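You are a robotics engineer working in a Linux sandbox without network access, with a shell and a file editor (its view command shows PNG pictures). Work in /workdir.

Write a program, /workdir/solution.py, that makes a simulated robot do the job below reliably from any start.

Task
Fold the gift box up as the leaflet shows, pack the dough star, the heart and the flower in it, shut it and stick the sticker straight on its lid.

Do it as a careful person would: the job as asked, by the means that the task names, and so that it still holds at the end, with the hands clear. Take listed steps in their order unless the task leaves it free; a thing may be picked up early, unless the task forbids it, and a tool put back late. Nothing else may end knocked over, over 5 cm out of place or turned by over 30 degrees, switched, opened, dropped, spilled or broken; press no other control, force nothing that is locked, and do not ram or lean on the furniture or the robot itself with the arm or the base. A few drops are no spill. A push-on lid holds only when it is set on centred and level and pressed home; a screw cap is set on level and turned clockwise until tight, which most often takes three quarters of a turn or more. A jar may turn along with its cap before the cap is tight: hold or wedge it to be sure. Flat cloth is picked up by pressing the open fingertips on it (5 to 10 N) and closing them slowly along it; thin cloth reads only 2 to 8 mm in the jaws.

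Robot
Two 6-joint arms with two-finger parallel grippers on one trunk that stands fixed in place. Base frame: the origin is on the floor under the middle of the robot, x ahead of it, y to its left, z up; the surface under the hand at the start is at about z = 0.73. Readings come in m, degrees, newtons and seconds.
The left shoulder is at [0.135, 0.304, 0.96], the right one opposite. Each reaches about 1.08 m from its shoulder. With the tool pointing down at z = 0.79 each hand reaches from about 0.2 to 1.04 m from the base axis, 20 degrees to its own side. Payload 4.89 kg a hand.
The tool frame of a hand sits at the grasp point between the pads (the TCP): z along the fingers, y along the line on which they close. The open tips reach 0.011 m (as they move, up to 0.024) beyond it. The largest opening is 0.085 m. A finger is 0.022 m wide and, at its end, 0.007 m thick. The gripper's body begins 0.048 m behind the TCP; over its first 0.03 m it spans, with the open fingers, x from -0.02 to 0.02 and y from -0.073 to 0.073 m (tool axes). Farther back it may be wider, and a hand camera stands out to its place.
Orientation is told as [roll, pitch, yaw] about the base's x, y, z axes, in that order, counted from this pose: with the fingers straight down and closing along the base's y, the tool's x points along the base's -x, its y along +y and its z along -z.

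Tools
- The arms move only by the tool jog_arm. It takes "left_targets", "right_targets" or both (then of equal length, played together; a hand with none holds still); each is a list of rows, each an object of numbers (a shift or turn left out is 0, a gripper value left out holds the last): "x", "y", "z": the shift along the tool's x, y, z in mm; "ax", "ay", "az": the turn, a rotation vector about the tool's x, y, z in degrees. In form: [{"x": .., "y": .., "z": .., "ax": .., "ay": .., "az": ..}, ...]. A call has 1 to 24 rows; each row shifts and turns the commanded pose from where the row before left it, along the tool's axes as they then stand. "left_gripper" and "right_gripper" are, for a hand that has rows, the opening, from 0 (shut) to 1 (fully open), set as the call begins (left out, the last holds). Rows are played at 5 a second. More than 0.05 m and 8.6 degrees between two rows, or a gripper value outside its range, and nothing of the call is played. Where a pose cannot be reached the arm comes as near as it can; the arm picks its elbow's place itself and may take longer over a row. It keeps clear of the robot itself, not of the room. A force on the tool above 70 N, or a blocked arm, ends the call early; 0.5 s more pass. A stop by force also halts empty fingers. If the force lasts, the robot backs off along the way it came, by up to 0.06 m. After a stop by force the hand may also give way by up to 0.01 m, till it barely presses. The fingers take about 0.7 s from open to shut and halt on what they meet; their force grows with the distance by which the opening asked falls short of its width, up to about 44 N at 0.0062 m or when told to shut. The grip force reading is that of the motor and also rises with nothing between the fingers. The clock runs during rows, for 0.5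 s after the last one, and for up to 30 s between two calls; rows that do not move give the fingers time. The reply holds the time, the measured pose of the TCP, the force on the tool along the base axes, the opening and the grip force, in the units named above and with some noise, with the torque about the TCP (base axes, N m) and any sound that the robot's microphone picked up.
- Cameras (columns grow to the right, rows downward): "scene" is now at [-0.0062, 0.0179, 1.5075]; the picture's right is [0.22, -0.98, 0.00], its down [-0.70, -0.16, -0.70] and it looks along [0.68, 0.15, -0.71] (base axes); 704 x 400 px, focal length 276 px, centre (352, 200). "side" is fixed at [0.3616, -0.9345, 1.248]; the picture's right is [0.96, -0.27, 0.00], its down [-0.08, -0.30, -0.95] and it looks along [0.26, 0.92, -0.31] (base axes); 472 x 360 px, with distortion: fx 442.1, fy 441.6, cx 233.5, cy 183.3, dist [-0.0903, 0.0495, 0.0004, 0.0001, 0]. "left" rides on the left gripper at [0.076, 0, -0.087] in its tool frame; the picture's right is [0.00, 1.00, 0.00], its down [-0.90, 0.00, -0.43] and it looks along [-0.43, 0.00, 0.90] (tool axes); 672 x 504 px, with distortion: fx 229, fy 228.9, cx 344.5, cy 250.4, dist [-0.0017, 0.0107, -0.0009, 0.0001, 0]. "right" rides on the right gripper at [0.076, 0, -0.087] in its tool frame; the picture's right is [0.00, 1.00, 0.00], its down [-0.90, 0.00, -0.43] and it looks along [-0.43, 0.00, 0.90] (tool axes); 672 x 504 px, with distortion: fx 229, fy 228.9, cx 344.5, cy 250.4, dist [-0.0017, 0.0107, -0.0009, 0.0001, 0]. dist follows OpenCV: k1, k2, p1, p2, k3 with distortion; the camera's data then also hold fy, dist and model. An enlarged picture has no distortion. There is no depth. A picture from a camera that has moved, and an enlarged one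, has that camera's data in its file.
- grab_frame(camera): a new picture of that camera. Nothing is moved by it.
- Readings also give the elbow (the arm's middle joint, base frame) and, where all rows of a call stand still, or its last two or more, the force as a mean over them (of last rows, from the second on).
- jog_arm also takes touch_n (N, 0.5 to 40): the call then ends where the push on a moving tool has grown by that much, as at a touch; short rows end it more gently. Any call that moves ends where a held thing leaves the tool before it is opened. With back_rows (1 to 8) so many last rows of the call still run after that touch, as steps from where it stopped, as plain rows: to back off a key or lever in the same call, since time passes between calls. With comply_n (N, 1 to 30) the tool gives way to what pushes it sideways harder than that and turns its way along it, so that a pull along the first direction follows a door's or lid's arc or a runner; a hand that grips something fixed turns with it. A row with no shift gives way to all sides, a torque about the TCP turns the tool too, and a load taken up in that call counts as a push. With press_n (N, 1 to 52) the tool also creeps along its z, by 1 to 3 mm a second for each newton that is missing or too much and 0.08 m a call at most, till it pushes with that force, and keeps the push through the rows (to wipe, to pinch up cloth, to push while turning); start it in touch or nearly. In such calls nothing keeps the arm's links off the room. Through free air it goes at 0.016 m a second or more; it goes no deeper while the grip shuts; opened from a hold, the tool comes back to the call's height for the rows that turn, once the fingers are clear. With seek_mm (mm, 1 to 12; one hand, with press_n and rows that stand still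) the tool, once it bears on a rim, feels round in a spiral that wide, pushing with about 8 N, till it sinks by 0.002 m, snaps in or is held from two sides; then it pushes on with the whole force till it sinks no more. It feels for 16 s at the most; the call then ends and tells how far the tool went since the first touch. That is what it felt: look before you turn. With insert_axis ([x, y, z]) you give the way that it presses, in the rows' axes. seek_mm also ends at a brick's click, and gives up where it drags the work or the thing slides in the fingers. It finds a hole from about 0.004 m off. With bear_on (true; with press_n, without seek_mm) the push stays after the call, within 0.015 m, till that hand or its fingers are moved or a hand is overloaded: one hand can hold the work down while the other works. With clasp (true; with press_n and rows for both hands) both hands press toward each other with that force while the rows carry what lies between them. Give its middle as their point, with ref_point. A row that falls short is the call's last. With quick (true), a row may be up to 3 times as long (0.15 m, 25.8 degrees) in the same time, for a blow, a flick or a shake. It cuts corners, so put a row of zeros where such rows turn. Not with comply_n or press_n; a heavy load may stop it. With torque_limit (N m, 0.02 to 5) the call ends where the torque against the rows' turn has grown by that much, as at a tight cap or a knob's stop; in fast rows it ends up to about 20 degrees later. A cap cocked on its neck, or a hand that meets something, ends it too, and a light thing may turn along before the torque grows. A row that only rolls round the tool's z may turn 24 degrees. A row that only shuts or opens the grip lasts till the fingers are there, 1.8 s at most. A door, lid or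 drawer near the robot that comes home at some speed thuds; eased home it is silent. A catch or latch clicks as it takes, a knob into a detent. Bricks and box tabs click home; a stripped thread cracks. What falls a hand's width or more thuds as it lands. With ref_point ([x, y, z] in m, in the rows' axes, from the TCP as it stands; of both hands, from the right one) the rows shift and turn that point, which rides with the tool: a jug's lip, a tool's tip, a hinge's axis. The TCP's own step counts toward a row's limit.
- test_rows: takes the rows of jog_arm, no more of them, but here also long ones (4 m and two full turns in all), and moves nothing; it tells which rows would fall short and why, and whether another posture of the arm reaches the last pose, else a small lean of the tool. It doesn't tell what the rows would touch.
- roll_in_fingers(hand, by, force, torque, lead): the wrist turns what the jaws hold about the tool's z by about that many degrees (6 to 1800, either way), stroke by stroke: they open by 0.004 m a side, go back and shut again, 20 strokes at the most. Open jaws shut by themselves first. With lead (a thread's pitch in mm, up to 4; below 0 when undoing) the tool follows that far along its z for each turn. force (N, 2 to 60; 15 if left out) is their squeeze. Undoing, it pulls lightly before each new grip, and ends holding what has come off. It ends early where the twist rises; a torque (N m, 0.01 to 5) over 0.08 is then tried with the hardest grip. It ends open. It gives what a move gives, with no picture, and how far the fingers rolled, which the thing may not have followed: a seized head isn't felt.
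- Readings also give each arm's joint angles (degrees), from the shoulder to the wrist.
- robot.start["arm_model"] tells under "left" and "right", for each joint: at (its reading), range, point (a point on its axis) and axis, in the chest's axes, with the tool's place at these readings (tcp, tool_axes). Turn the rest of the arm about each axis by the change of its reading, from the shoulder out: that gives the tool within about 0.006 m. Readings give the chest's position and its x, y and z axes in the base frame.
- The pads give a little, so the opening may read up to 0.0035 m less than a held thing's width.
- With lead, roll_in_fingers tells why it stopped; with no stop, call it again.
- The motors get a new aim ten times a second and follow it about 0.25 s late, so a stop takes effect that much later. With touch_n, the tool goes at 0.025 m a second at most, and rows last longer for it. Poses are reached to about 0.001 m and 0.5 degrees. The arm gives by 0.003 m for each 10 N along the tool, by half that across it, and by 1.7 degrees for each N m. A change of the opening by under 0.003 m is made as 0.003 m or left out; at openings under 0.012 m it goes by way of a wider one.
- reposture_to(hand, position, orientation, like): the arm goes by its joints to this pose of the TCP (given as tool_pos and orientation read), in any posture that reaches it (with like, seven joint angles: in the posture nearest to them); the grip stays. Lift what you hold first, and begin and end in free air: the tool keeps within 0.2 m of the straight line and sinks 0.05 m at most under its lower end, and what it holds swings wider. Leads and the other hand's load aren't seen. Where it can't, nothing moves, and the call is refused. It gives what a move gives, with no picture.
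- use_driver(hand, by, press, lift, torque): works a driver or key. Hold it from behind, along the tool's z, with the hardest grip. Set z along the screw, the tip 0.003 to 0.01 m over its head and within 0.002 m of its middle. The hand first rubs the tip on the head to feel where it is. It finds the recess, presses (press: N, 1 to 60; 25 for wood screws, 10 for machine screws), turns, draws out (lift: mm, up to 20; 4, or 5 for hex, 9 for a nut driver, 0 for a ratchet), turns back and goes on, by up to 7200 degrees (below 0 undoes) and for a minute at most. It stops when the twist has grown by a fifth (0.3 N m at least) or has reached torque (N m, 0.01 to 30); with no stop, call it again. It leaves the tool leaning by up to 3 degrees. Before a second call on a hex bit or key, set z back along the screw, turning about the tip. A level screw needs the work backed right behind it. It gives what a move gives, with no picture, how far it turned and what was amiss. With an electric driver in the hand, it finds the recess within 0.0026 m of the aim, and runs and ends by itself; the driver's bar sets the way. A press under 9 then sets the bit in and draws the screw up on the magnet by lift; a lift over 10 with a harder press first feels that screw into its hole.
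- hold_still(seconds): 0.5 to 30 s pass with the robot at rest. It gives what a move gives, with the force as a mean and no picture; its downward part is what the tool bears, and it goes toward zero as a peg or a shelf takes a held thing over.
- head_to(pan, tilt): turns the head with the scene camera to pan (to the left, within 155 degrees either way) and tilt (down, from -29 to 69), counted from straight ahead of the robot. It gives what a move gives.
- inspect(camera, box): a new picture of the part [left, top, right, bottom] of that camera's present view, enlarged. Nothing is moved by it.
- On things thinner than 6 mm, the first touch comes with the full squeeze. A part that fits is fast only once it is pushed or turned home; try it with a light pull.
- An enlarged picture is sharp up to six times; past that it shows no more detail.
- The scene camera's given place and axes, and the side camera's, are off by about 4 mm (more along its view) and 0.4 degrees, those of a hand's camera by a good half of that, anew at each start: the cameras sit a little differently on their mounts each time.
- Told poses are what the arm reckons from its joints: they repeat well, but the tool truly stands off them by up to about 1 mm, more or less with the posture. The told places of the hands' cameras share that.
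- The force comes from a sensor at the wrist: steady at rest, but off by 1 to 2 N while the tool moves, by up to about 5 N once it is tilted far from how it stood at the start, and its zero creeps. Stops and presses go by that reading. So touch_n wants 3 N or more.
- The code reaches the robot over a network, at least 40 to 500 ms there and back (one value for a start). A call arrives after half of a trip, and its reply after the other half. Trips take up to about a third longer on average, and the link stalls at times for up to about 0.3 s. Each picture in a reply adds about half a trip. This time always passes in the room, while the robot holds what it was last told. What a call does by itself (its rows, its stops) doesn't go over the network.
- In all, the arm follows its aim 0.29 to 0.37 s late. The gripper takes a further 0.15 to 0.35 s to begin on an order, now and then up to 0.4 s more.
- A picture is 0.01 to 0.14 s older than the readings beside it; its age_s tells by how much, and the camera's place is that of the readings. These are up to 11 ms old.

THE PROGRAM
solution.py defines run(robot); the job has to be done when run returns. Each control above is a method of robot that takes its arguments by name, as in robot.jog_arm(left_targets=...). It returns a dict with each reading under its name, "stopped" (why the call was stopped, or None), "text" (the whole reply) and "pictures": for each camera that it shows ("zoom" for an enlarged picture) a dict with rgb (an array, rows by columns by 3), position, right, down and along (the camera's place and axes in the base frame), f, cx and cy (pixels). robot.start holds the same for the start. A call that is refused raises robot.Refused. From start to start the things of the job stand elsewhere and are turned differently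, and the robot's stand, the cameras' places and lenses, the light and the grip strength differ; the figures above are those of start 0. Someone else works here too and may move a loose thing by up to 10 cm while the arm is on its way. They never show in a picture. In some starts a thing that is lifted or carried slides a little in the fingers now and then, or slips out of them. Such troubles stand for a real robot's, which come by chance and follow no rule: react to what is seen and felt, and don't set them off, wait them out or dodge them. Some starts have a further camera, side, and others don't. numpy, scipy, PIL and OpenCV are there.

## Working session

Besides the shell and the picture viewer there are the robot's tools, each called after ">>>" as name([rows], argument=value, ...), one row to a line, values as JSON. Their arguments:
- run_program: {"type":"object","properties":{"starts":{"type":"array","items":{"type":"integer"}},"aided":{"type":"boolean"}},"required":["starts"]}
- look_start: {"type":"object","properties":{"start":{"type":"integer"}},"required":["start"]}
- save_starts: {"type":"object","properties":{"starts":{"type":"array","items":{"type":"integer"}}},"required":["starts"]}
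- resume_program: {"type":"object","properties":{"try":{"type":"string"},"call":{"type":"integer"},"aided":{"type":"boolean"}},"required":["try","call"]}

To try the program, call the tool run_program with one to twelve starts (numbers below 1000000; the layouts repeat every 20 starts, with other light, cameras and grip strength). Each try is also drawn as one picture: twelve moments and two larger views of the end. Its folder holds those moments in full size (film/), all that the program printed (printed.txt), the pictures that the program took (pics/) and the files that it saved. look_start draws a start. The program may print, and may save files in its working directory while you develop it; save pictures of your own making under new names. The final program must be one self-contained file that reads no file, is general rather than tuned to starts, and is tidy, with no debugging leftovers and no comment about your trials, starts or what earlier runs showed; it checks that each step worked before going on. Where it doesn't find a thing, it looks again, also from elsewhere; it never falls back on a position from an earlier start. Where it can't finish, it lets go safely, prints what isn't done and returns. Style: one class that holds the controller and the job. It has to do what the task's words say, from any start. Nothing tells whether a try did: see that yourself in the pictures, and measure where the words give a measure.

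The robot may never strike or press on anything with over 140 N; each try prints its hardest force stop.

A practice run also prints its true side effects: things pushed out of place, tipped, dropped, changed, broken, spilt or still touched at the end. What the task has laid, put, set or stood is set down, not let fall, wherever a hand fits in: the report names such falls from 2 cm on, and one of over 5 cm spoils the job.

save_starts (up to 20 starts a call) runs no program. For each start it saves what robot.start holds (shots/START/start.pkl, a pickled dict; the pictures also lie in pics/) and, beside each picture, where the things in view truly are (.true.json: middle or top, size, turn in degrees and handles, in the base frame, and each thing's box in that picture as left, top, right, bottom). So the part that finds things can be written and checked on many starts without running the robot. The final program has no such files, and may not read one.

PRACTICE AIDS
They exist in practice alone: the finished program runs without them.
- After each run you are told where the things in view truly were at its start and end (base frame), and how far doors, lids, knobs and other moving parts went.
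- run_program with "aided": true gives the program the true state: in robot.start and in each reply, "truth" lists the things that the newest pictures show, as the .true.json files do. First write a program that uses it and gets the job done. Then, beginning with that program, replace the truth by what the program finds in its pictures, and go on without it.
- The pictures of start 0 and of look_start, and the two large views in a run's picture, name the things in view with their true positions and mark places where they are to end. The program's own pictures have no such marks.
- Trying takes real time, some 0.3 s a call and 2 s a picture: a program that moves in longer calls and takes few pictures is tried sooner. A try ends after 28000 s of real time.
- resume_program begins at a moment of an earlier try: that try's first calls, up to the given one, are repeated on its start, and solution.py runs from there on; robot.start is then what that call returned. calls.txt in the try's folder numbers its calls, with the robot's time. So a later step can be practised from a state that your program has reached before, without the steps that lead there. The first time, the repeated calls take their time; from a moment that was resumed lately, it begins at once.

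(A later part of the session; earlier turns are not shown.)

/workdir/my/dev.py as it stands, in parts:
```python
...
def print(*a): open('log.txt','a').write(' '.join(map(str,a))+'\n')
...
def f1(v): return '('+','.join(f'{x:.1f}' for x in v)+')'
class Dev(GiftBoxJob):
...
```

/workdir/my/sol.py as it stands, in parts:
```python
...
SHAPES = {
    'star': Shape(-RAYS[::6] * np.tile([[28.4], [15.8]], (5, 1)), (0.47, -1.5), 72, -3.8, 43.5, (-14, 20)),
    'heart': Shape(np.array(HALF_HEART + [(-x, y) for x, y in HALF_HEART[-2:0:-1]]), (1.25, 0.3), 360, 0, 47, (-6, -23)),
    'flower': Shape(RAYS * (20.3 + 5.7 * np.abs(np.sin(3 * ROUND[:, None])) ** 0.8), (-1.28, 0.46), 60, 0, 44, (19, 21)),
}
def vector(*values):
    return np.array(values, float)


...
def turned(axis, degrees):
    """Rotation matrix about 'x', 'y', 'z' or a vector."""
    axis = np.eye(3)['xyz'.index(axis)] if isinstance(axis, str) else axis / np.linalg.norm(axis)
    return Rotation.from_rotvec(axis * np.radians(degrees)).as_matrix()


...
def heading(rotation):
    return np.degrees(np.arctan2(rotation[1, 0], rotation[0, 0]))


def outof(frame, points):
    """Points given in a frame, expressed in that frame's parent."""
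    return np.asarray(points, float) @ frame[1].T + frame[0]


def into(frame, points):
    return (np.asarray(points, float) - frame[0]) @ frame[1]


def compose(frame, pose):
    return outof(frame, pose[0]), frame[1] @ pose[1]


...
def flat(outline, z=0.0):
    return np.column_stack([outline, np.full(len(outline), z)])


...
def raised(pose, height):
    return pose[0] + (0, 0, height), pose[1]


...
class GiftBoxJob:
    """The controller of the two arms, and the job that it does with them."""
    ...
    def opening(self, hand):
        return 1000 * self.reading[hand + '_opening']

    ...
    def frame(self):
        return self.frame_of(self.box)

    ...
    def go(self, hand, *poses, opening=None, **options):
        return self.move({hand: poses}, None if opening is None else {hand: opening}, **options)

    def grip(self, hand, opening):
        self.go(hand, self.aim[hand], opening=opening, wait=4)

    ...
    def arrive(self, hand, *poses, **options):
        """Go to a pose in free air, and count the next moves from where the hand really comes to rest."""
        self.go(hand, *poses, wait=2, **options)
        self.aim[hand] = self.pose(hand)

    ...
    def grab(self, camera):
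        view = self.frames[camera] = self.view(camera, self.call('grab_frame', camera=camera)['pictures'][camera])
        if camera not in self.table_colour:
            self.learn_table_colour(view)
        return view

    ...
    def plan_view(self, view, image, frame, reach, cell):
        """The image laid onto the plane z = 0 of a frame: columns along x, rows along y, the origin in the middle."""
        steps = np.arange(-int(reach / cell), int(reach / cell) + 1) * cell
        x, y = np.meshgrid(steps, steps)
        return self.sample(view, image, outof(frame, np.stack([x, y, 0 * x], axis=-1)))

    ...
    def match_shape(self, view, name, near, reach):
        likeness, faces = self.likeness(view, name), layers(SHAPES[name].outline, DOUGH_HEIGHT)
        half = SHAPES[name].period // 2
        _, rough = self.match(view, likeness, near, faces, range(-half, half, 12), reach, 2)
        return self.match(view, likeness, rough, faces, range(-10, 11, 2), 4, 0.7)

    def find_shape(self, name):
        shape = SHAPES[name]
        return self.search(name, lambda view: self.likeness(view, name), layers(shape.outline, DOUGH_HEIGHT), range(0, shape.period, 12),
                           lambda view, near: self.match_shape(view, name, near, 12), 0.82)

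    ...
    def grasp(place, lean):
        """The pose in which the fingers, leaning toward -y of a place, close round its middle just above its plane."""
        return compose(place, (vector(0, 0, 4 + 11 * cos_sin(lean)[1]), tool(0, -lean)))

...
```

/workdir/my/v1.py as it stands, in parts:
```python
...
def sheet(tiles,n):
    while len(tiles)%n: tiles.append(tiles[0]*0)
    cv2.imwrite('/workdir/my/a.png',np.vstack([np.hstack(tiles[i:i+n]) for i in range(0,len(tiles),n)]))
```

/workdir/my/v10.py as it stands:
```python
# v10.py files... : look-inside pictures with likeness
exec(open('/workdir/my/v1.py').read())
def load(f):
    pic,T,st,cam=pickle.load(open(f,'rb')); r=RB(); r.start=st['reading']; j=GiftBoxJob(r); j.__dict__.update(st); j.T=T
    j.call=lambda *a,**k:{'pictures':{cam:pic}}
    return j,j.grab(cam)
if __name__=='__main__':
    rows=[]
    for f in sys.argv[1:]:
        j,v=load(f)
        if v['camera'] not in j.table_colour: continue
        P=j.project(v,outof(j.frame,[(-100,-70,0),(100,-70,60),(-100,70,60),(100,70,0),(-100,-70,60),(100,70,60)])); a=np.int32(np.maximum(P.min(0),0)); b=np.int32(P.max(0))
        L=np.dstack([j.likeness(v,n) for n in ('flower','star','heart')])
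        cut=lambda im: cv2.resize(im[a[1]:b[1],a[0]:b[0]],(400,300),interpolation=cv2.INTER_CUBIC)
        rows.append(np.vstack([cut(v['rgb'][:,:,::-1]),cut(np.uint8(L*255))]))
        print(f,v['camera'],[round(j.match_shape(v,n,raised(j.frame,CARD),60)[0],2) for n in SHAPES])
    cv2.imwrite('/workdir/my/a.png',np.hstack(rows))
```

>>> run_program(starts=[8,9,11,12,13,14], aided=true)

```text
start 8: the program ran to its end; ended at 681 s after 309 calls; force stops 0; side effects: none; picture: runs/055_start8/film.png
truly, at the start (base frame, m): gift box middle [0.66, 0.138, 0.731], turned -84.0 degrees; dough star middle [0.779, 0.422, 0.739], turned 88.0 degrees; gift box inside top [0.664, 0.138, 0.733], turned -84.0 degrees; heart middle [0.886, 0.406, 0.739], turned 38.0 degrees; flower middle [0.688, 0.409, 0.739], turned -17.0 degrees; sticker middle [0.718, -0.195, 0.805], turned -127.0 degrees; gift box right front ear middle [0.589, 0.02, 0.731], turned to -0.0 degrees (shut 90.0, open 0.0); gift box left inner wall middle [0.643, 0.314, 0.731], turned to 0.0 degrees (shut 90.0, open 0.0); gift box left wall top middle [0.646, 0.284, 0.731], turned to 0.0 degrees (shut 90.0, open 0.0); gift box right inner wall middle [0.678, -0.039, 0.731], turned to 0.0 degrees (shut 90.0, open 0.0); gift box left front ear middle [0.567, 0.239, 0.731], turned to -0.0 degrees (shut 90.0, open 0.0); gift box right wall top middle [0.675, -0.009, 0.731], turned to 0.0 degrees (shut 90.0, open 0.0); gift box right outer wall middle [0.672, 0.022, 0.731], turned to -0.0 degrees (shut 90.0, open 0.0); gift box left outer wall middle [0.649, 0.253, 0.731], turned to -0.0 degrees (shut 90.0, open 0.0); leg piece middle [0.629, 0.549, 0.735], turned 25.0 degrees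; gift box front wall middle [0.577, 0.129, 0.731], turned to 0.0 degrees (shut 90.0, open 0.0)
truly, at the end (base frame, m): gift box middle [0.589, 0.105, 0.731], turned -91.0 degrees; dough star middle [0.611, 0.154, 0.742], turned 61.0 degrees; gift box inside top [0.593, 0.105, 0.733], turned -91.0 degrees; heart middle [0.571, 0.113, 0.742], turned 88.0 degrees; flower middle [0.61, 0.086, 0.742], turned -1.0 degrees; sticker middle [0.592, 0.087, 0.786], turned -91.0 degrees; gift box right wall top middle [0.588, 0.02, 0.787], turned to 82.5 degrees (shut 90.0, open 0.0); gift box left wall top middle [0.59, 0.19, 0.787], turned to 84.9 degrees (shut 90.0, open 0.0); gift box right outer wall middle [0.588, 0.017, 0.759], turned to 89.5 degrees (shut 90.0, open 0.0); gift box right front ear middle [0.556, 0.02, 0.758], turned to 89.5 degrees (shut 90.0, open 0.0); gift box left outer wall middle [0.59, 0.194, 0.759], turned to 89.5 degrees (shut 90.0, open 0.0); gift box right inner wall middle [0.588, 0.024, 0.76], turned to 96.7 degrees (shut 90.0, open 0.0); gift box left front ear middle [0.559, 0.191, 0.758], turned to 89.5 degrees (shut 90.0, open 0.0); gift box right lid wing middle [0.589, 0.028, 0.764], turned to 89.1 degrees (shut 90.0, open 0.0); gift box left inner wall middle [0.59, 0.186, 0.76], turned to 94.3 degrees (shut 90.0, open 0.0); gift box left lid wing middle [0.591, 0.182, 0.764], turned to 88.9 degrees (shut 90.0, open 0.0)
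truly, parts that move: gift box right front ear turns from 90 (shut) to 0 (open) degrees: -0 at the start, -4.5 to 164.2 on the way, 89.5 at the end; gift box left inner wall turns from 90 (shut) to 0 (open) degrees: 0 at the start, 0 to 108.2 on the way, 94.3 at the end; gift box left wall top turns from 90 (shut) to 0 (open) degrees: 0 at the start, -0.2 to 98.6 on the way, 84.9 at the end; gift box right inner wall turns from 90 (shut) to 0 (open) degrees: 0 at the start, 0 to 110.6 on the way, 96.7 at the end; gift box left front ear turns from 90 (shut) to 0 (open) degrees: -0 at the start, -4.5 to 166.3 on the way, 89.5 at the end; gift box right wall top turns from 90 (shut) to 0 (open) degrees: 0 at the start, -0.1 to 99.3 on the way, 82.5 at the end; gift box right outer wall turns from 90 (shut) to 0 (open) degrees: -0 at the start, -0.2 to 90.5 on the way, 89.5 at the end; gift box left outer wall turns from 90 (shut) to 0 (open) degrees: -0 at the start, -0 to 90.5 on the way, 89.5 at the end

start 9: the program ran to its end; ended at 701 s after 319 calls; force stops 0; side effects: none; picture: runs/055_start9/film.png
truly, at the start (base frame, m): gift box middle [0.541, 0.111, 0.731], turned -95.0 degrees; dough star middle [0.575, 0.398, 0.739], turned 99.0 degrees; gift box inside top [0.545, 0.111, 0.733], turned -95.0 degrees; heart middle [0.864, 0.377, 0.739], turned -70.0 degrees; flower middle [0.674, 0.341, 0.739], turned 119.0 degrees; sticker middle [0.706, -0.189, 0.805], turned -124.0 degrees; dough bead middle [0.66, 0.535, 0.748], turned 90.0 degrees; leg piece middle [0.579, 0.549, 0.735], turned 25.0 degrees; gift box right wall top middle [0.528, -0.035, 0.731], turned to 0.0 degrees (shut 90.0, open 0.0); gift box right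 inner wall middle [0.525, -0.066, 0.731], turned to 0.0 degrees (shut 90.0, open 0.0); gift box right outer wall middle [0.531, -0.005, 0.731], turned to -0.0 degrees (shut 90.0, open 0.0); gift box right back ear middle [0.613, -0.006, 0.731], turned to 0.0 degrees (shut 90.0, open 0.0); dough bead middle [0.58, 0.65, 0.748], turned 90.0 degrees; gift box right front ear middle [0.449, 0.009, 0.731], turned to -0.0 degrees (shut 90.0, open 0.0); tail knob middle [0.76, 0.535, 0.747], turned -90.0 degrees; gift box right lid wing middle [0.699, 0.0, 0.731], turned to 0.0 degrees (shut 90.0, open 0.0)
truly, at the end (base frame, m): gift box middle [0.546, 0.095, 0.731], turned -92.0 degrees; dough star middle [0.568, 0.143, 0.742], turned 64.0 degrees; gift box inside top [0.55, 0.095, 0.733], turned -92.0 degrees; heart middle [0.523, 0.103, 0.742], turned -93.0 degrees; flower middle [0.569, 0.074, 0.742], turned 119.0 degrees; sticker middle [0.548, 0.078, 0.786], turned -91.0 degrees; gift box right wall top middle [0.544, 0.01, 0.787], turned to 80.6 degrees (shut 90.0, open 0.0); gift box left wall top middle [0.549, 0.18, 0.787], turned to 82.3 degrees (shut 90.0, open 0.0); gift box right outer wall middle [0.544, 0.007, 0.759], turned to 89.6 degrees (shut 90.0, open 0.0); gift box right front ear middle [0.512, 0.011, 0.758], turned to 89.5 degrees (shut 90.0, open 0.0); gift box left outer wall middle [0.549, 0.184, 0.759], turned to 89.5 degrees (shut 90.0, open 0.0); gift box left front ear middle [0.517, 0.181, 0.758], turned to 89.5 degrees (shut 90.0, open 0.0); gift box right inner wall middle [0.544, 0.014, 0.761], turned to 98.6 degrees (shut 90.0, open 0.0); gift box right lid wing middle [0.545, 0.018, 0.764], turned to 88.9 degrees (shut 90.0, open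 0.0); gift box left inner wall middle [0.548, 0.176, 0.76], turned to 96.9 degrees (shut 90.0, open 0.0); gift box left lid wing middle [0.549, 0.172, 0.764], turned to 88.9 degrees (shut 90.0, open 0.0)
truly, parts that move: gift box right wall top turns from 90 (shut) to 0 (open) degrees: 0 at the start, -0.1 to 99.1 on the way, 80.6 at the end; gift box right inner wall turns from 90 (shut) to 0 (open) degrees: 0 at the start, 0 to 108.9 on the way, 98.6 at the end; gift box right outer wall turns from 90 (shut) to 0 (open) degrees: -0 at the start, -0.2 to 90.5 on the way, 89.6 at the end; gift box right back ear turns from 90 (shut) to 0 (open) degrees: 0 at the start, -27.8 to 159.8 on the way, 89.5 at the end; gift box right front ear turns from 90 (shut) to 0 (open) degrees: -0 at the start, -11.2 to 164 on the way, 89.5 at the end; gift box right lid wing turns from 90 (shut) to 0 (open) degrees: 0 at the start, 0 to 157.6 on the way, 88.9 at the end; gift box left inner wall turns from 90 (shut) to 0 (open) degrees: 0 at the start, 0 to 109.1 on the way, 96.9 at the end; gift box left wall top turns from 90 (shut) to 0 (open) degrees: 0 at the start, -0.1 to 96.8 on the way, 82.3 at the end

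start 11: the program ran to its end; ended at 681 s after 317 calls; force stops 0; side effects: none; picture: runs/055_start11/film.png
truly, at the start (base frame, m): gift box middle [0.529, 0.006, 0.731], turned -147.0 degrees; dough star middle [0.695, 0.384, 0.739], turned -159.0 degrees; gift box inside top [0.531, 0.003, 0.733], turned -147.0 degrees; heart middle [0.437, 0.209, 0.739], turned -143.0 degrees; flower middle [0.577, 0.302, 0.739], turned 152.0 degrees; sticker middle [0.535, -0.294, 0.805], turned -125.0 degrees; dough bead middle [0.56, 0.485, 0.748], turned 90.0 degrees; tail knob middle [0.66, 0.485, 0.747], turned -90.0 degrees; leg piece middle [0.479, 0.499, 0.735], turned 25.0 degrees; dough bead middle [0.48, 0.6, 0.748], turned 90.0 degrees; gift box back wall middle [0.575, -0.065, 0.731], turned to -0.0 degrees (shut 90.0, open 0.0); gift box lid middle [0.619, -0.134, 0.731], turned to -0.0 degrees (shut 90.0, open 0.0); gift box right back ear middle [0.482, -0.123, 0.731], turned to 0.0 degrees (shut 90.0, open 0.0); gift box right lid wing middle [0.538, -0.187, 0.731], turned to 0.0 degrees (shut 90.0, open 0.0); gift box right outer wall middle [0.431, -0.057, 0.731], turned to -0.0 degrees (shut 90.0, open 0.0); gift box left back ear middle [0.666, -0.004, 0.731], turned to 0.0 degrees (shut 90.0, open 0.0)
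truly, at the end (base frame, m): gift box middle [0.434, -0.018, 0.731], turned -90.0 degrees; dough star middle [0.456, 0.028, 0.742], turned -152.0 degrees; gift box inside top [0.438, -0.018, 0.733], turned -90.0 degrees; heart middle [0.412, -0.01, 0.742], turned -91.0 degrees; flower middle [0.455, -0.038, 0.742], turned 120.0 degrees; sticker middle [0.435, -0.037, 0.786], turned -90.0 degrees; gift box right wall top middle [0.434, -0.103, 0.787], turned to 80.8 degrees (shut 90.0, open 0.0); gift box left wall top middle [0.434, 0.068, 0.787], turned to 80.6 degrees (shut 90.0, open 0.0); gift box right outer wall middle [0.434, -0.106, 0.759], turned to 89.6 degrees (shut 90.0, open 0.0); gift box right front ear middle [0.402, -0.103, 0.758], turned to 89.5 degrees (shut 90.0, open 0.0); gift box left outer wall middle [0.434, 0.071, 0.759], turned to 89.6 degrees (shut 90.0, open 0.0); gift box left front ear middle [0.402, 0.067, 0.758], turned to 89.5 degrees (shut 90.0, open 0.0); gift box right inner wall middle [0.434, -0.099, 0.761], turned to 98.4 degrees (shut 90.0, open 0.0); gift box right lid wing middle [0.434, -0.095, 0.764], turned to 88.9 degrees (shut 90.0, open 0.0); gift box left inner wall middle [0.434, 0.064, 0.761], turned to 98.6 degrees (shut 90.0, open 0.0); gift box left lid wing middle [0.434, 0.06, 0.764], turned to 88.9 degrees (shut 90.0, open 0.0)
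truly, parts that move: gift box back wall turns from 90 (shut) to 0 (open) degrees: -0 at the start, -0 to 148 on the way, 90.9 at the end; gift box lid turns from 90 (shut) to 0 (open) degrees: -0 at the start, -3.8 to 91.5 on the way, 91.5 at the end; gift box right back ear turns from 90 (shut) to 0 (open) degrees: 0 at the start, -27.8 to 159.8 on the way, 89.5 at the end; gift box right lid wing turns from 90 (shut) to 0 (open) degrees: 0 at the start, 0 to 159 on the way, 88.9 at the end; gift box right outer wall turns from 90 (shut) to 0 (open) degrees: -0 at the start, -0.2 to 90.5 on the way, 89.6 at the end; gift box left back ear turns from 90 (shut) to 0 (open) degrees: 0 at the start, -27.8 to 162.3 on the way, 89.5 at the end; gift box left front ear turns from 90 (shut) to 0 (open) degrees: -0 at the start, -6.7 to 163 on the way, 89.5 at the end; gift box front wall turns from 90 (shut) to 0 (open) degrees: 0 at the start, 0 to 138 on the way, 89.6 at the end

start 12: the program ran to its end; ended at 717 s after 356 calls; force stops 0; side effects: home star broken; picture: runs/055_start12/film.png
truly, at the start (base frame, m): gift box middle [0.632, -0.092, 0.731], turned 54.0 degrees; dough star middle [0.821, 0.26, 0.739], turned 106.0 degrees; gift box inside top [0.628, -0.09, 0.733], turned 54.0 degrees; heart middle [0.667, 0.266, 0.739], turned -159.0 degrees; flower middle [0.598, 0.192, 0.739], turned 103.0 degrees; sticker middle [0.622, -0.387, 0.805], turned -59.0 degrees; sticker feeder middle [0.673, -0.356, 0.767], turned -59.0 degrees; gift box left inner wall middle [0.526, -0.235, 0.731], turned to 0.0 degrees (shut 90.0, open 0.0); gift box left wall top middle [0.544, -0.21, 0.731], turned to 0.0 degrees (shut 90.0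, open 0.0); gift box left front ear middle [0.633, -0.229, 0.731], turned to -0.0 degrees (shut 90.0, open 0.0); gift box left outer wall middle [0.563, -0.185, 0.731], turned to -0.0 degrees (shut 90.0, open 0.0); gift box left back ear middle [0.5, -0.131, 0.731], turned to 0.0 degrees (shut 90.0, open 0.0); dough bead middle [0.66, 0.435, 0.748], turned 90.0 degrees; black round brick middle [0.567, -0.487, 0.742], turned -92.0 degrees; gift box front wall middle [0.699, -0.142, 0.731], turned to 0.0 degrees (shut 90.0, open 0.0); leg piece middle [0.579, 0.449, 0.735], turned 25.0 degrees
truly, at the end (base frame, m): gift box middle [0.541, -0.021, 0.731], turned -91.0 degrees; dough star middle [0.559, 0.026, 0.742], turned 68.0 degrees; gift box inside top [0.545, -0.021, 0.733], turned -91.0 degrees; heart middle [0.518, -0.014, 0.742], turned -91.0 degrees; flower middle [0.561, -0.04, 0.742], turned 118.0 degrees; sticker middle [0.61, -0.411, 0.805], turned -37.0 degrees; dough bead middle [0.58, 0.55, 0.748], turned 90.0 degrees; dough bead middle [0.57, 0.64, 0.748], turned 90.0 degrees; black round brick middle [0.568, -0.539, 0.742], turned 90.0 degrees; yellow two-by-three brick middle [0.579, -0.597, 0.742], turned 90.0 degrees; black round brick middle [0.567, -0.487, 0.742], turned -92.0 degrees; white two-by-two brick middle [0.643, -0.591, 0.742], turned 90.0 degrees; yellow two-by-four brick middle [0.643, -0.515, 0.742], turned -92.0 degrees; leg piece middle [0.579, 0.449, 0.735], turned 25.0 degrees; leg piece middle [0.579, 0.742, 0.735], turned -20.0 degrees; dough bead middle [0.66, 0.435, 0.748], turned 90.0 degrees
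truly, parts that move: gift box left inner wall turns from 90 (shut) to 0 (open) degrees: 0 at the start, 0 to 109.9 on the way, 96.5 at the end; gift box left wall top turns from 90 (shut) to 0 (open) degrees: 0 at the start, 0 to 94 on the way, 82.7 at the end; gift box left front ear turns from 90 (shut) to 0 (open) degrees: -0 at the start, -2.4 to 163.8 on the way, 89.5 at the end; gift box left outer wall turns from 90 (shut) to 0 (open) degrees: -0 at the start, -0 to 90.5 on the way, 89.5 at the end; gift box left back ear turns from 90 (shut) to 0 (open) degrees: 0 at the start, -23.6 to 160.1 on the way, 89.5 at the end; gift box front wall turns from 90 (shut) to 0 (open) degrees: 0 at the start, 0 to 135.6 on the way, 89.5 at the end; gift box lid turns from 90 (shut) to 0 (open) degrees: -0 at the start, -3.5 to 91.5 on the way, 91.5 at the end; gift box right lid wing turns from 90 (shut) to 0 (open) degrees: 0 at the start, 0 to 160.5 on the way, 88.9 at the end

start 13: the program ran to its end; ended at 733 s after 318 calls; force stops 0; side effects: none; picture: runs/055_start13/film.png
truly, at the start (base frame, m): gift box middle [0.565, -0.099, 0.731], turned -106.0 degrees; dough star middle [0.662, 0.181, 0.739], turned -171.0 degrees; gift box inside top [0.569, -0.1, 0.733], turned -106.0 degrees; heart middle [0.55, 0.272, 0.739], turned -91.0 degrees; flower middle [0.553, 0.192, 0.739], turned -111.0 degrees; sticker middle [0.635, -0.337, 0.805], turned -91.0 degrees; tail knob middle [0.71, 0.385, 0.747], turned -90.0 degrees; dough bead middle [0.61, 0.385, 0.748], turned 90.0 degrees; leg piece middle [0.529, 0.399, 0.735], turned 25.0 degrees; dough bead middle [0.53, 0.5, 0.748], turned 90.0 degrees; gift box right wall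 top middle [0.524, -0.24, 0.731], turned to 0.0 degrees (shut 90.0, open 0.0); gift box right outer wall middle [0.533, -0.21, 0.731], turned to -0.0 degrees (shut 90.0, open 0.0); gift box right inner wall middle [0.516, -0.269, 0.731], turned to 0.0 degrees (shut 90.0, open 0.0); gift box right back ear middle [0.614, -0.227, 0.731], turned to 0.0 degrees (shut 90.0, open 0.0); gift box right front ear middle [0.455, -0.181, 0.731], turned to -0.0 degrees (shut 90.0, open 0.0); sticker feeder middle [0.695, -0.339, 0.767], turned -91.0 degrees
truly, at the end (base frame, m): gift box middle [0.485, -0.101, 0.731], turned -93.0 degrees; dough star middle [0.511, -0.058, 0.742], turned 123.0 degrees; gift box inside top [0.489, -0.101, 0.733], turned -93.0 degrees; heart middle [0.464, -0.094, 0.742], turned -94.0 degrees; flower middle [0.509, -0.122, 0.742], turned -122.0 degrees; sticker middle [0.487, -0.122, 0.786], turned -92.0 degrees; gift box right wall top middle [0.481, -0.186, 0.787], turned to 82.9 degrees (shut 90.0, open 0.0); gift box left wall top middle [0.489, -0.016, 0.787], turned to 83.0 degrees (shut 90.0, open 0.0); gift box right front ear middle [0.449, -0.185, 0.758], turned to 89.5 degrees (shut 90.0, open 0.0); gift box right outer wall middle [0.481, -0.19, 0.759], turned to 89.5 degrees (shut 90.0, open 0.0); gift box left outer wall middle [0.489, -0.013, 0.759], turned to 89.5 degrees (shut 90.0, open 0.0); gift box left front ear middle [0.457, -0.015, 0.758], turned to 89.5 degrees (shut 90.0, open 0.0); gift box right inner wall middle [0.481, -0.183, 0.76], turned to 96.3 degrees (shut 90.0, open 0.0); gift box right lid wing middle [0.482, -0.179, 0.764], turned to 88.9 degrees (shut 90.0, open 0.0); gift box left inner wall middle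 [0.489, -0.02, 0.76], turned to 96.2 degrees (shut 90.0, open 0.0); gift box left lid wing middle [0.489, -0.024, 0.764], turned to 88.9 degrees (shut 90.0, open 0.0)
truly, parts that move: gift box right wall top turns from 90 (shut) to 0 (open) degrees: 0 at the start, -0.2 to 99.1 on the way, 82.9 at the end; gift box right outer wall turns from 90 (shut) to 0 (open) degrees: -0 at the start, -0.2 to 90.5 on the way, 89.5 at the end; gift box right inner wall turns from 90 (shut) to 0 (open) degrees: 0 at the start, 0 to 107.6 on the way, 96.3 at the end; gift box right back ear turns from 90 (shut) to 0 (open) degrees: 0 at the start, -27.8 to 157.9 on the way, 89.5 at the end; gift box right front ear turns from 90 (shut) to 0 (open) degrees: -0 at the start, -9.9 to 166.3 on the way, 89.5 at the end; gift box left inner wall turns from 90 (shut) to 0 (open) degrees: 0 at the start, 0 to 109.2 on the way, 96.2 at the end; gift box left wall top turns from 90 (shut) to 0 (open) degrees: 0 at the start, -0.2 to 98.8 on the way, 83 at the end; gift box left outer wall turns from 90 (shut) to 0 (open) degrees: -0 at the start, -0 to 90.5 on the way, 89.5 at the end

start 14: the program ran to its end; ended at 674 s after 298 calls; force stops 0; side effects: none; picture: runs/055_start14/film.png
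truly, at the start (base frame, m): gift box middle [0.688, -0.015, 0.731], turned -92.0 degrees; dough star middle [0.801, 0.213, 0.739], turned 176.0 degrees; gift box inside top [0.692, -0.015, 0.733], turned -92.0 degrees; heart middle [0.675, 0.267, 0.739], turned 140.0 degrees; flower middle [0.889, 0.312, 0.739], turned 153.0 degrees; sticker middle [0.717, -0.3, 0.805], turned -119.0 degrees; sticker feeder middle [0.77, -0.329, 0.767], turned -119.0 degrees; gift box right inner wall middle [0.683, -0.192, 0.731], turned to 0.0 degrees (shut 90.0, open 0.0); gift box right wall top middle [0.684, -0.162, 0.731], turned to 0.0 degrees (shut 90.0, open 0.0); leg piece middle [0.679, 0.449, 0.735], turned 25.0 degrees; gift box right outer wall middle [0.685, -0.131, 0.731], turned to -0.0 degrees (shut 90.0, open 0.0); gift box right back ear middle [0.767, -0.127, 0.731], turned to 0.0 degrees (shut 90.0, open 0.0); dough bead middle [0.76, 0.435, 0.748], turned 90.0 degrees; black round brick middle [0.667, -0.486, 0.742], turned -92.0 degrees; yellow two-by-two brick middle [0.805, -0.496, 0.742], turned 94.0 degrees; gift box right front ear middle [0.602, -0.122, 0.731], turned to -0.0 degrees (shut 90.0, open 0.0)
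truly, at the end (base frame, m): gift box middle [0.632, 0.006, 0.731], turned -93.0 degrees; dough star middle [0.658, 0.052, 0.742], turned -160.0 degrees; gift box inside top [0.636, 0.006, 0.733], turned -93.0 degrees; heart middle [0.612, 0.015, 0.742], turned 87.0 degrees; flower middle [0.652, -0.013, 0.742], turned 177.0 degrees; sticker middle [0.633, -0.012, 0.786], turned -94.0 degrees; gift box right wall top middle [0.628, -0.079, 0.787], turned to 81.9 degrees (shut 90.0, open 0.0); gift box left wall top middle [0.636, 0.091, 0.787], turned to 81.3 degrees (shut 90.0, open 0.0); gift box right outer wall middle [0.628, -0.082, 0.759], turned to 89.5 degrees (shut 90.0, open 0.0); gift box right front ear middle [0.596, -0.077, 0.758], turned to 89.5 degrees (shut 90.0, open 0.0); gift box left outer wall middle [0.636, 0.095, 0.759], turned to 89.6 degrees (shut 90.0, open 0.0); gift box right inner wall middle [0.628, -0.075, 0.76], turned to 97.3 degrees (shut 90.0, open 0.0); gift box left front ear middle [0.604, 0.093, 0.758], turned to 89.5 degrees (shut 90.0, open 0.0); gift box right lid wing middle [0.628, -0.071, 0.764], turned to 88.9 degrees (shut 90.0, open 0.0); gift box left inner wall middle [0.636, 0.088, 0.761], turned to 97.9 degrees (shut 90.0, open 0.0); gift box left lid wing middle [0.636, 0.083, 0.764], turned to 88.9 degrees (shut 90.0, open 0.0)
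truly, parts that move: gift box right inner wall turns from 90 (shut) to 0 (open) degrees: 0 at the start, 0 to 110.9 on the way, 97.3 at the end; gift box right wall top turns from 90 (shut) to 0 (open) degrees: 0 at the start, -0.1 to 99.2 on the way, 81.9 at the end; gift box right outer wall turns from 90 (shut) to 0 (open) degrees: -0 at the start, -0.2 to 90.5 on the way, 89.5 at the end; gift box right back ear turns from 90 (shut) to 0 (open) degrees: 0 at the start, -27.8 to 161.3 on the way, 89.5 at the end; gift box right front ear turns from 90 (shut) to 0 (open) degrees: -0 at the start, -4.2 to 166.4 on the way, 89.5 at the end; gift box left inner wall turns from 90 (shut) to 0 (open) degrees: 0 at the start, 0 to 110.6 on the way, 97.9 at the end; gift box left wall top turns from 90 (shut) to 0 (open) degrees: 0 at the start, -0.1 to 92.5 on the way, 81.3 at the end; gift box left outer wall turns from 90 (shut) to 0 (open) degrees: -0 at the start, -0 to 90.5 on the way, 89.6 at the end
```

```bash
cd /workdir; my/s
```

```text
== 055_start8
[14] look q0.74 mv(-0.1,0.0,0.0) err(1.6,-0.7,-0.1) Rwin 90/89 |
[16] left star q0.74 (-9.3,22.6,3.0)y-2 true star(-12.2,18.6,12.0)y160t0
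[17] scene heart q0.69 (581.0,154.4,0.0)y174 true heart(-295.2,297.7,9.0)y127t0
[17] left heart q0.74 (-5.3,-21.9,3.0)y178 true heart(-5.6,-18.4,12.0)y179t0
[18] left star q0.76 (-45.8,24.2,3.0)y-8 true star(-48.3,20.0,12.0)y153t0
[18] left heart q0.74 (-4.7,-22.0,3.0)y-180 true heart(-5.8,-18.5,12.0)y179t0
[20] left sticker q0.61 (13.2,8.0,89.4)y-0.0 rel(-4.8,0.8) true sticker(14.7,8.5,88.0)y-0t43 [0.802, 0.834]
[20] scene sticker q0.67 (18.0,2.0,57.0)y0.0 rel(0.0,0.0) true sticker(18.6,3.7,56.0)y-0t3 [0.785, 0.787]
[20] end #309 t=681 err(0.6,0.4,-0.2)
== 055_start9
[14] look q0.79 mv(0.0,-0.1,0.0) err(0.8,-1.2,0.6) Rwin 88/87 |
[16] Letting go to look again: the star has slipped out of the fingers.
[18] left heart q0.77 (-4.7,-18.0,3.0)y6 true heart(-6.4,-23.9,12.0)y-1t0
[20] left sticker q0.59 (18.8,9.6,88.1)y-0.0 rel(0.8,2.8) true sticker(18.0,9.5,88.0)y-0t42 [0.802, 0.834]
[20] end #319 t=701 err(1.1,-0.2,-0.5)
== 055_start11
[14] look q0.85 mv(0.0,-0.0,-0.0) err(0.8,-0.0,-0.1) Rwin 88/88 |
[16] left star q0.76 (-10.0,21.3,3.0)y-2 true star(-8.6,21.4,12.0)y-56t0
[18] left star q0.75 (-44.6,21.7,3.0)y-8 true star(-43.6,21.9,12.0)y-61t0
[20] left sticker q0.60 (14.8,8.3,89.2)y-0.0 rel(-3.2,1.2) true sticker(17.1,8.5,88.0)y0t42 [0.802, 0.834]
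[20] end #317 t=681 err(0.8,1.1,-0.0)
== 055_start12
[14] look q0.78 mv(0.1,-0.1,-0.0) err(1.1,-0.3,-0.1) Rwin 89/89 |
[17] scene heart q0.68 (555.2,148.6,0.0)y172 true heart(-281.8,129.3,9.0)y-70t0
[20] test right hand would fall short: row 1, 2, 3, 4 (row 1: joint 6 at its end (1 is at the shoulder); short by 0.018 m and 16.0 degrees; another posture of the arm reaches 
[20] test right hand would fall short: row 1, 2, 3, 4 (row 1: joint 6 at its end (1 is at the shoulder); short by 0.03 m and 27.0 degrees; another posture of the arm reaches t
[20] test right hand would fall short: row 1, 2, 3, 4 (row 1: joint 6 at its end (1 is at the shoulder); short by 0.027 m and 24.0 degrees; another posture of the arm reaches 
[20] test right hand would fall short: row 1, 2, 3, 4 (row 1: joint 6 at its end (1 is at the shoulder); short by 0.024 m and 21.0 degrees; another posture of the arm reaches 
[20] test right hand would fall short: row 1, 2, 3, 4 (row 1: joint 6 at its end (1 is at the shoulder); short by 0.033 m and 30.0 degrees; another posture of the arm reaches 
[20] Letting go to look again: the sticker is out of reach.
[20] scene sticker q0.43 (33.2,-22.0,57.0)y-0.0 rel(15.2,-24.0) true sticker(389.4,75.6,75.0)y54t0 [0.805, 0.806]
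[20] test right hand would fall short: row 1, 2, 3, 4 (row 1: joint 6 at its end (1 is at the shoulder); short by 0.019 m and 16.0 degrees; another posture of the arm reaches 
[20] test right hand would fall short: row 1, 2, 3, 4 (row 1: joint 6 at its end (1 is at the shoulder); short by 0.03 m and 27.0 degrees; another posture of the arm reaches t
[20] test right hand would fall short: row 1, 2, 3, 4 (row 1: joint 6 at its end (1 is at the shoulder); short by 0.027 m and 24.0 degrees; another posture of the arm reaches 
[20] test right hand would fall short: row 1, 2, 3, 4 (row 1: joint 6 at its end (1 is at the shoulder); short by 0.022 m and 21.0 degrees; another posture of the arm reaches 
[20] test right hand would fall short: row 1, 2, 3, 4 (row 1: joint 6 at its end (1 is at the shoulder); short by 0.033 m and 30.0 degrees; another posture of the arm reaches 
[20] Letting go to look again: the sticker is out of reach.
[20] scene sticker q0.43 (33.2,-14.0,57.0)y0.0 rel(15.2,-16.0) true sticker(389.1,75.9,75.0)y54t0 [0.805, 0.806]
[20] test right hand would fall short: row 1, 2, 3, 4 (row 1: joint 6 at its end (1 is at the shoulder); short by 0.018 m and 15.0 degrees; another posture of the arm reaches 
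[20] test right hand would fall short: row 1, 2, 3, 4 (row 1: joint 6 at its end (1 is at the shoulder); short by 0.03 m and 27.0 degrees; another posture of the arm reaches t
[20] test right hand would fall short: row 1, 2, 3, 4 (row 1: joint 6 at its end (1 is at the shoulder); short by 0.028 m and 24.0 degrees; another posture of the arm reaches 
[20] test right hand would fall short: row 1, 2, 3, 4 (row 1: joint 6 at its end (1 is at the shoulder); short by 0.022 m and 20.0 degrees; another posture of the arm reaches 
[20] test right hand would fall short: row 1, 2, 3, 4 (row 1: joint 6 at its end (1 is at the shoulder); short by 0.034 m and 30.0 degrees; another posture of the arm reaches 
[20] Letting go to look again: the sticker is out of reach.
[20] scene sticker q0.43 (33.2,-22.0,57.0)y0.0 rel(15.2,-24.0) true sticker(389.1,75.8,75.0)y54t0 [0.805, 0.806]
[20] test right hand would fall short: row 1, 2, 3, 4 (row 1: joint 6 at its end (1 is at the shoulder); short by 0.018 m and 15.0 degrees; another posture of the arm reaches 
[20] test right hand would fall short: row 1, 2, 3, 4 (row 1: joint 6 at its end (1 is at the shoulder); short by 0.03 m and 27.0 degrees; another posture of the arm reaches t
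[20] test right hand would fall short: row 1, 2, 3, 4 (row 1: joint 6 at its end (1 is at the shoulder); short by 0.027 m and 24.0 degrees; another posture of the arm reaches 
[20] test right hand would fall short: row 1, 2, 3, 4 (row 1: joint 6 at its end (1 is at the shoulder); short by 0.022 m and 20.0 degrees; another posture of the arm reaches 
[20] test right hand would fall short: row 1, 2, 3, 4 (row 1: joint 6 at its end (1 is at the shoulder); short by 0.033 m and 29.0 degrees; another posture of the arm reaches 
[20] Letting go to look again: the sticker is out of reach.
[20] scene sticker q0.43 (33.2,-22.0,57.0)y-0.0 rel(15.2,-24.0) true sticker(389.1,75.8,75.0)y54t0 [0.805, 0.806]
[20] FAILED 4 attempts did not do it
[20] end #356 t=717 err(0.2,1.0,-0.1)
== 055_start13
[14] look q0.83 mv(-0.0,-0.0,-0.0) err(0.3,0.8,0.2) Rwin 88/87 |
[16] Letting go to look again: the star has slipped out of the fingers.
[20] left sticker q0.52 (14.8,5.3,91.7)y0.0 rel(-3.2,-2.8) true sticker(19.1,6.8,90.0)y1t43 [0.803, 0.836]
[20] end #318 t=732 err(0.2,1.6,-0.3)
== 055_start14
[14] look q0.81 mv(-0.0,0.1,-0.0) err(1.7,0.6,0.1) Rwin 88/88 |
[20] left sticker q0.59 (14.0,4.4,92.5)y-0.0 rel(-4.0,-4.0) true sticker(15.7,5.1,91.0)y-0t42 [0.805, 0.837]
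[20] scene sticker q0.67 (18.8,2.0,57.0)y-0.0 rel(0.8,0.0) true sticker(19.5,3.6,56.0)y-1t2 [0.785, 0.787]
[20] end #298 t=674 err(1.6,1.7,-0.2)
```

```bash
cd /workdir; for s in 8 9 11 12 13 14; do echo -n "$s: "; sed -n '/^\[16\]/,/^\[19\]/p' runs/055_start$s/log.txt | grep "  force\|^\[\|left the tool" | sed 's/  force //; s/^\[.*the \([a-z]*\).*/\1/; s/ *#[0-9]* \([a-z_]*\):.*row \([0-9]*\).*/LEFT \1 \2/' | tr '\n' '|'; echo; done; sed -n '/^\[16\]/,/^\[17\]/p' runs/055_start12/log.txt | grep star | cut -c1-120; python - <<'E'
import pickle,glob
last=None
for f in sorted(glob.glob('/workdir/runs/055_start12/p*.pkl')):
    T=pickle.load(open(f,'rb'))[1]; e=T.get('sticker'); 
    if e:
        k=(round(e['centre'][0],3),round(e['centre'][1],3),round(e['yaw']))
        if not last or abs(k[2]-last[2])>1: print(f[-20:],k); last=k
E
```

```text
8: star|2.8 o44.4|2.9 o44.4|heart|2.7 o48.3|2.6 o48.3|flower|LEFT pick_up 5|2.8 o45.3|3.3 o45.3|box|
9: star|LEFT pick_up 5|0.0 o53.2|LEFT pick_up 5|LEFT pick_up 1|LEFT pick_up 1|LEFT pick_up 1|15.6 o40.7|LEFT pack 2|0.0 o42.8|2.1 o44.8|LEFT pick_up 5|2.3 o43.5|1.7 o43.5|heart|2.7 o48.4|2.8 o48.4|flower|3.2 o45.6|3.2 o45.6|box|
11: star|3.6 o45.1|3.1 o44.8|heart|2.8 o48.3|2.6 o48.3|flower|5.4 o45.1|4.9 o45.1|box|
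12: star|LEFT pick_up 5|1.3 o44.0|2.9 o40.8|2.9 o40.8|heart|3.3 o48.4|3.6 o48.4|flower|3.8 o45.6|4.3 o45.6|box|
13: star|3.4 o44.8|LEFT pack 8|0.0 o43.7|2.4 o45.1|2.1 o45.1|heart|2.8 o48.3|2.6 o48.3|flower|3.2 o45.5|3.1 o45.5|box|
14: star|2.8 o44.7|2.5 o44.4|heart|3.0 o48.4|3.2 o48.4|flower|3.1 o45.5|2.9 o45.5|box|
[16] pack the star #204 t=494 err(1.7,-0.4,-0.1)
  scene star q0.92 (-273.8,285.7,0.0)y32 true star(-272.9,283.0,9.0)y-165t0
  left star q0.93 (-274.8,286.1,0.0)y32 true star(-272.9,283.1,9.0)y-165t0
  left star q0.92 (-274.8,286.1,0.0)y32 true star(-272.9,283.1,9.0)y-165t0
  left star q0.83 (-12.0,22.7,3.0)y-4 true star(-11.9,17.0,12.0)y158t0
  left star q0.85 (-46.6,22.0,3.0)y-2 true star(-44.9,16.6,12.0)y160t0
001_brinblantabl.pkl (0.622, -0.387, -59)
011_brinblantabl.pkl (0.61, -0.411, -37)
```

```bash
cd /workdir; cat > my/x.py <<'E'
def exp(s,name,attempt):
    hand='left'; pose=s.find_shape('star')
    def st():
        s.grab(hand); e=s.T['dough star']; p=into(place,1000*np.array(e['centre']))
        return f"o{s.opening(hand):.1f} F{s.reading[hand+'_gripper_force']} {f1(p)} y{(e['yaw']-heading(place[1])+36)%72-36:.0f} t{e.get('tilt',0):.0f}"
    # (kind: turn offset, centre in the turned frame, asks)
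    for kind,off,c,asks,lean in (('E',18,(0,-8.8),(56,53,50),24),('C',18,(0,18),(36,33,30),24),('E',18,(0,-8.8),(55,52,49),24),('C',18,(0,18),(35,32,29),24),('A',0,(-3.8,0),(50,47,44),24),('A',0,(-3.8,0),(49,46,43),0)):
        for it in range(2):
            turn=min(range(off,360,72),key=lambda t:abs(heading(s.frame[1].T@pose[1]@turned('z',t))))
            place=compose(compose(pose,(np.zeros(3),turned('z',turn))),(vector(*c,0),np.eye(3)))
            s.arrive(hand,raised(s.grasp(place,lean),70),opening=70)
            if it==0: q,pose=GiftBoxJob.match_shape(s,s.grab(hand),'star',pose,25)
        if it: print(kind,lean,'outline',np.round(into(place,outof(pose,flat(SHAPES['star'].outline[::2])))[:,:2]).tolist())
        g=s.grasp(place,lean); s.go(hand,raised(g,28),g,step=15,wait=1)
        for a in asks:
            s.grip(hand,a); print('  ask',a,st())
        s.go(hand,raised(g,15),wait=2); print('  up',st())
        s.go(hand,(g[0]+(0,-60,15),g[1]),(g[0]+(0,0,15),g[1]),(g[0]+(-60,0,15),g[1]),raised(g,15),wait=3); print('  shaken',st())
        s.go(hand,g,step=8,wait=1); s.grip(hand,70); s.go(hand,raised(g,70))
        q,pose=GiftBoxJob.match_shape(s,s.grab(hand),'star',pose,30)
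    raise Exception('done')
Dev.pack=exp
E
python - <<'E'
exec(open('/workdir/my/v1.py').read())
print((flat(SHAPES['star'].outline[::2])@turned('z',18))[:,:2])
E
my/mk x from=55_12:16
```

```text
[[-27.    8.8]
 [-16.7 -23. ]
 [ 16.7 -23. ]
 [ 27.    8.8]
 [  0.   28.4]]
resume 055_start12 call 204
```

```bash
cd /workdir; sed -i "s/('E',18,(0,-8.8)/('E',18,(0,8.8)/g; s/('C',18,(0,18)/('C',18,(0,-18)/g; /if it: print(kind/c\\        print(kind,lean)" my/x.py; my/mk x from=55_12:16
```

```text
resume 055_start12 call 204
```

>>> resume_program(try="055_start12", call=204, aided=true)

```text
start 12: the program ran to its end; ended at 635 s after 116 calls; force stops 0; side effects: home star broken; picture: runs/056_start12/film.png
truly, at the start (base frame, m): gift box middle [0.632, -0.092, 0.731], turned 54.0 degrees; dough star middle [0.821, 0.26, 0.739], turned 106.0 degrees; gift box inside top [0.628, -0.09, 0.733], turned 54.0 degrees; heart middle [0.667, 0.266, 0.739], turned -159.0 degrees; flower middle [0.598, 0.192, 0.739], turned 103.0 degrees; sticker middle [0.622, -0.387, 0.805], turned -59.0 degrees; sticker feeder middle [0.673, -0.356, 0.767], turned -59.0 degrees; gift box left inner wall middle [0.526, -0.235, 0.731], turned to 0.0 degrees (shut 90.0, open 0.0); gift box left wall top middle [0.544, -0.21, 0.731], turned to 0.0 degrees (shut 90.0, open 0.0); gift box left front ear middle [0.633, -0.229, 0.731], turned to -0.0 degrees (shut 90.0, open 0.0); gift box left outer wall middle [0.563, -0.185, 0.731], turned to -0.0 degrees (shut 90.0, open 0.0); gift box left back ear middle [0.5, -0.131, 0.731], turned to 0.0 degrees (shut 90.0, open 0.0); dough bead middle [0.66, 0.435, 0.748], turned 90.0 degrees; black round brick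 middle [0.567, -0.487, 0.742], turned -92.0 degrees; gift box front wall middle [0.699, -0.142, 0.731], turned to 0.0 degrees (shut 90.0, open 0.0); leg piece middle [0.579, 0.449, 0.735], turned 25.0 degrees
truly, at the end (base frame, m): gift box middle [0.543, -0.02, 0.731], turned -89.0 degrees; dough star middle [0.826, 0.262, 0.739], turned 104.0 degrees; gift box inside top [0.547, -0.02, 0.733], turned -89.0 degrees; heart middle [0.667, 0.266, 0.739], turned -159.0 degrees; flower middle [0.619, 0.203, 0.739], turned 124.0 degrees; sticker middle [0.61, -0.411, 0.805], turned -37.0 degrees; tail knob middle [0.76, 0.435, 0.747], turned -90.0 degrees; dough bead middle [0.66, 0.435, 0.748], turned 90.0 degrees; leg piece middle [0.579, 0.449, 0.735], turned 25.0 degrees; gift box left lid wing middle [0.581, 0.058, 0.843], turned to 89.1 degrees (shut 90.0, open 0.0); gift box leaflet middle [0.991, -0.02, 0.863], turned -90.0 degrees; black round brick middle [0.568, -0.539, 0.742], turned 90.0 degrees; yellow two-by-three brick middle [0.579, -0.597, 0.742], turned 90.0 degrees; gift box left back ear middle [0.574, 0.066, 0.758], turned to 89.5 degrees (shut 90.0, open 0.0); black round brick middle [0.567, -0.487, 0.742], turned -92.0 degrees; gift box left wall top middle [0.542, 0.065, 0.787], turned to 82.7 degrees (shut 90.0, open 0.0)
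truly, parts that move: gift box left inner wall turns from 90 (shut) to 0 (open) degrees: 0 at the start, 0 to 109.9 on the way, 96.5 at the end; gift box left wall top turns from 90 (shut) to 0 (open) degrees: 0 at the start, 0 to 94 on the way, 82.7 at the end; gift box left front ear turns from 90 (shut) to 0 (open) degrees: -0 at the start, -2.4 to 163.8 on the way, 89.5 at the end; gift box left outer wall turns from 90 (shut) to 0 (open) degrees: -0 at the start, -0 to 90.5 on the way, 89.5 at the end; gift box left back ear turns from 90 (shut) to 0 (open) degrees: 0 at the start, -23.6 to 160.1 on the way, 89.5 at the end; gift box front wall turns from 90 (shut) to 0 (open) degrees: 0 at the start, 0 to 135.6 on the way, 90.1 at the end; gift box lid turns from 90 (shut) to 0 (open) degrees: -0 at the start, -3.5 to 11.6 on the way, -3.5 at the end; gift box right lid wing turns from 90 (shut) to 0 (open) degrees: 0 at the start, 0 to 160.5 on the way, 88.8 at the end
```

```bash
cd /workdir; my/l | grep -v "^  look\|Trace\|File\|^    " | sed 's/ *#[0-9]* \([a-z_]*\):.*row \([0-9]*\).*/LEFT \2/' | tr '\n' '|' | sed 's/|\([ACE] \)/\n\1/g'
```

```text
== 056_start12|[16] pack the star #204 t=495 |  scene star q0.92 (-273.8,285.7,0.0)y32 true star(-272.9,283.0,9.0)y-165t0
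E 24|  ask 56 o56.0 F0.1 (2.5,-11.4,9.0) y1 t0|  ask 53 o53.2 F0.6 (1.6,-11.8,9.0) y1 t0|  ask 50 o49.2 F2.0 (1.6,-11.8,9.0) y1 t0|  up o49.2 F2.0 (1.6,-11.8,23.0) y1 t0|  shaken o49.2 F1.7 (1.2,-10.8,24.0) y1 t0
C 24|  ask 36 o36.0 F0.1 (1.6,15.6,9.0) y-1 t0|  ask 33 o33.2 F0.9 (1.6,15.6,9.0) y-1 t0|LEFT 5|  ask 30 o30.4 F0.7 (1.3,16.5,9.0) y-1 t0|  up o30.4 F0.8 (1.9,14.6,17.0) y-2 t16|  shaken o30.4 F1.1 (1.9,14.6,17.0) y-2 t15
E 24|  ask 55 o55.2 F0.1 (2.4,-10.8,9.0) y-1 t0|  ask 52 o52.4 F0.1 (2.4,-10.8,9.0) y-1 t0|  ask 49 o49.2 F0.0 (1.4,-11.1,9.0) y-0 t0|  up o49.2 F0.2 (1.4,-11.1,9.0) y-0 t0|  shaken o49.2 F0.1 (1.4,-11.1,9.0) y-0 t0
C 24|  ask 35 o35.2 F0.0 (2.0,15.3,9.0) y-0 t0|  ask 32 o32.4 F0.0 (2.0,15.3,9.0) y-0 t0|LEFT 5|  ask 29 o30.0 F3.3 (1.6,16.2,9.0) y-0 t0|  up o29.2 F1.0 (1.3,14.0,18.0) y-1 t18|  shaken o29.2 F1.2 (1.0,14.9,17.0) y-1 t16
A 24|  ask 50 o50.4 F0.0 (2.5,-3.3,9.0) y17 t0|LEFT 5|  ask 47 o47.6 F0.2 (2.3,-1.9,9.0) y14 t0|  ask 44 o42.8 F2.7 (3.7,-1.7,9.0) y14 t0|  up o42.8 F2.7 (3.7,-1.7,24.0) y14 t0|  shaken o42.8 F2.5 (3.7,-1.7,23.0) y14 t0
A 0|  ask 49 o49.2 F0.1 (3.2,-3.7,9.0) y19 t0|  ask 46 o45.6 F1.2 (3.7,-2.9,9.0) y20 t0|LEFT 5|  ask 43 o43.6 F0.7 (4.6,-3.4,9.0) y19 t0|  up o43.6 F1.2 (4.6,-3.4,23.0) y19 t0|  shaken o43.6 F1.3 (3.7,-2.9,23.0) y19 t0|Exception: done||end #320 t=635 err(1.7,-0.4,-0.1)|
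```

```bash
cd /workdir; cat > /tmp/t.py <<'E'
import sys; __name__='x'; exec(open('/workdir/my/v10.py').read())
fs=[f for f in sorted(glob.glob('runs/056_start12/p*.pkl')) if pickle.load(open(f,'rb'))[3]=='left']
rows=[]
for f in [fs[k] for k in (0,3,6,10,13,24,31,41)]:
    j,v=load(f); c=1000*np.array(j.T['dough star']['centre']); e=j.T['dough star']
    im=j.plan_view(v,v['rgb'],(c+(0,0,9),turned('z',106)),40,0.27)[:,:,::-1]; rows.append(np.ascontiguousarray(im)); print(e.get('size'),end='')
sheet(rows,4)
E
python /tmp/t.py
```

```text
[0.054, 0.051, 0.018][0.054, 0.051, 0.018][0.054, 0.051, 0.018][0.054, 0.051, 0.018][0.054, 0.051, 0.018][0.054, 0.051, 0.018][0.054, 0.051, 0.018][0.054, 0.051, 0.018]
```

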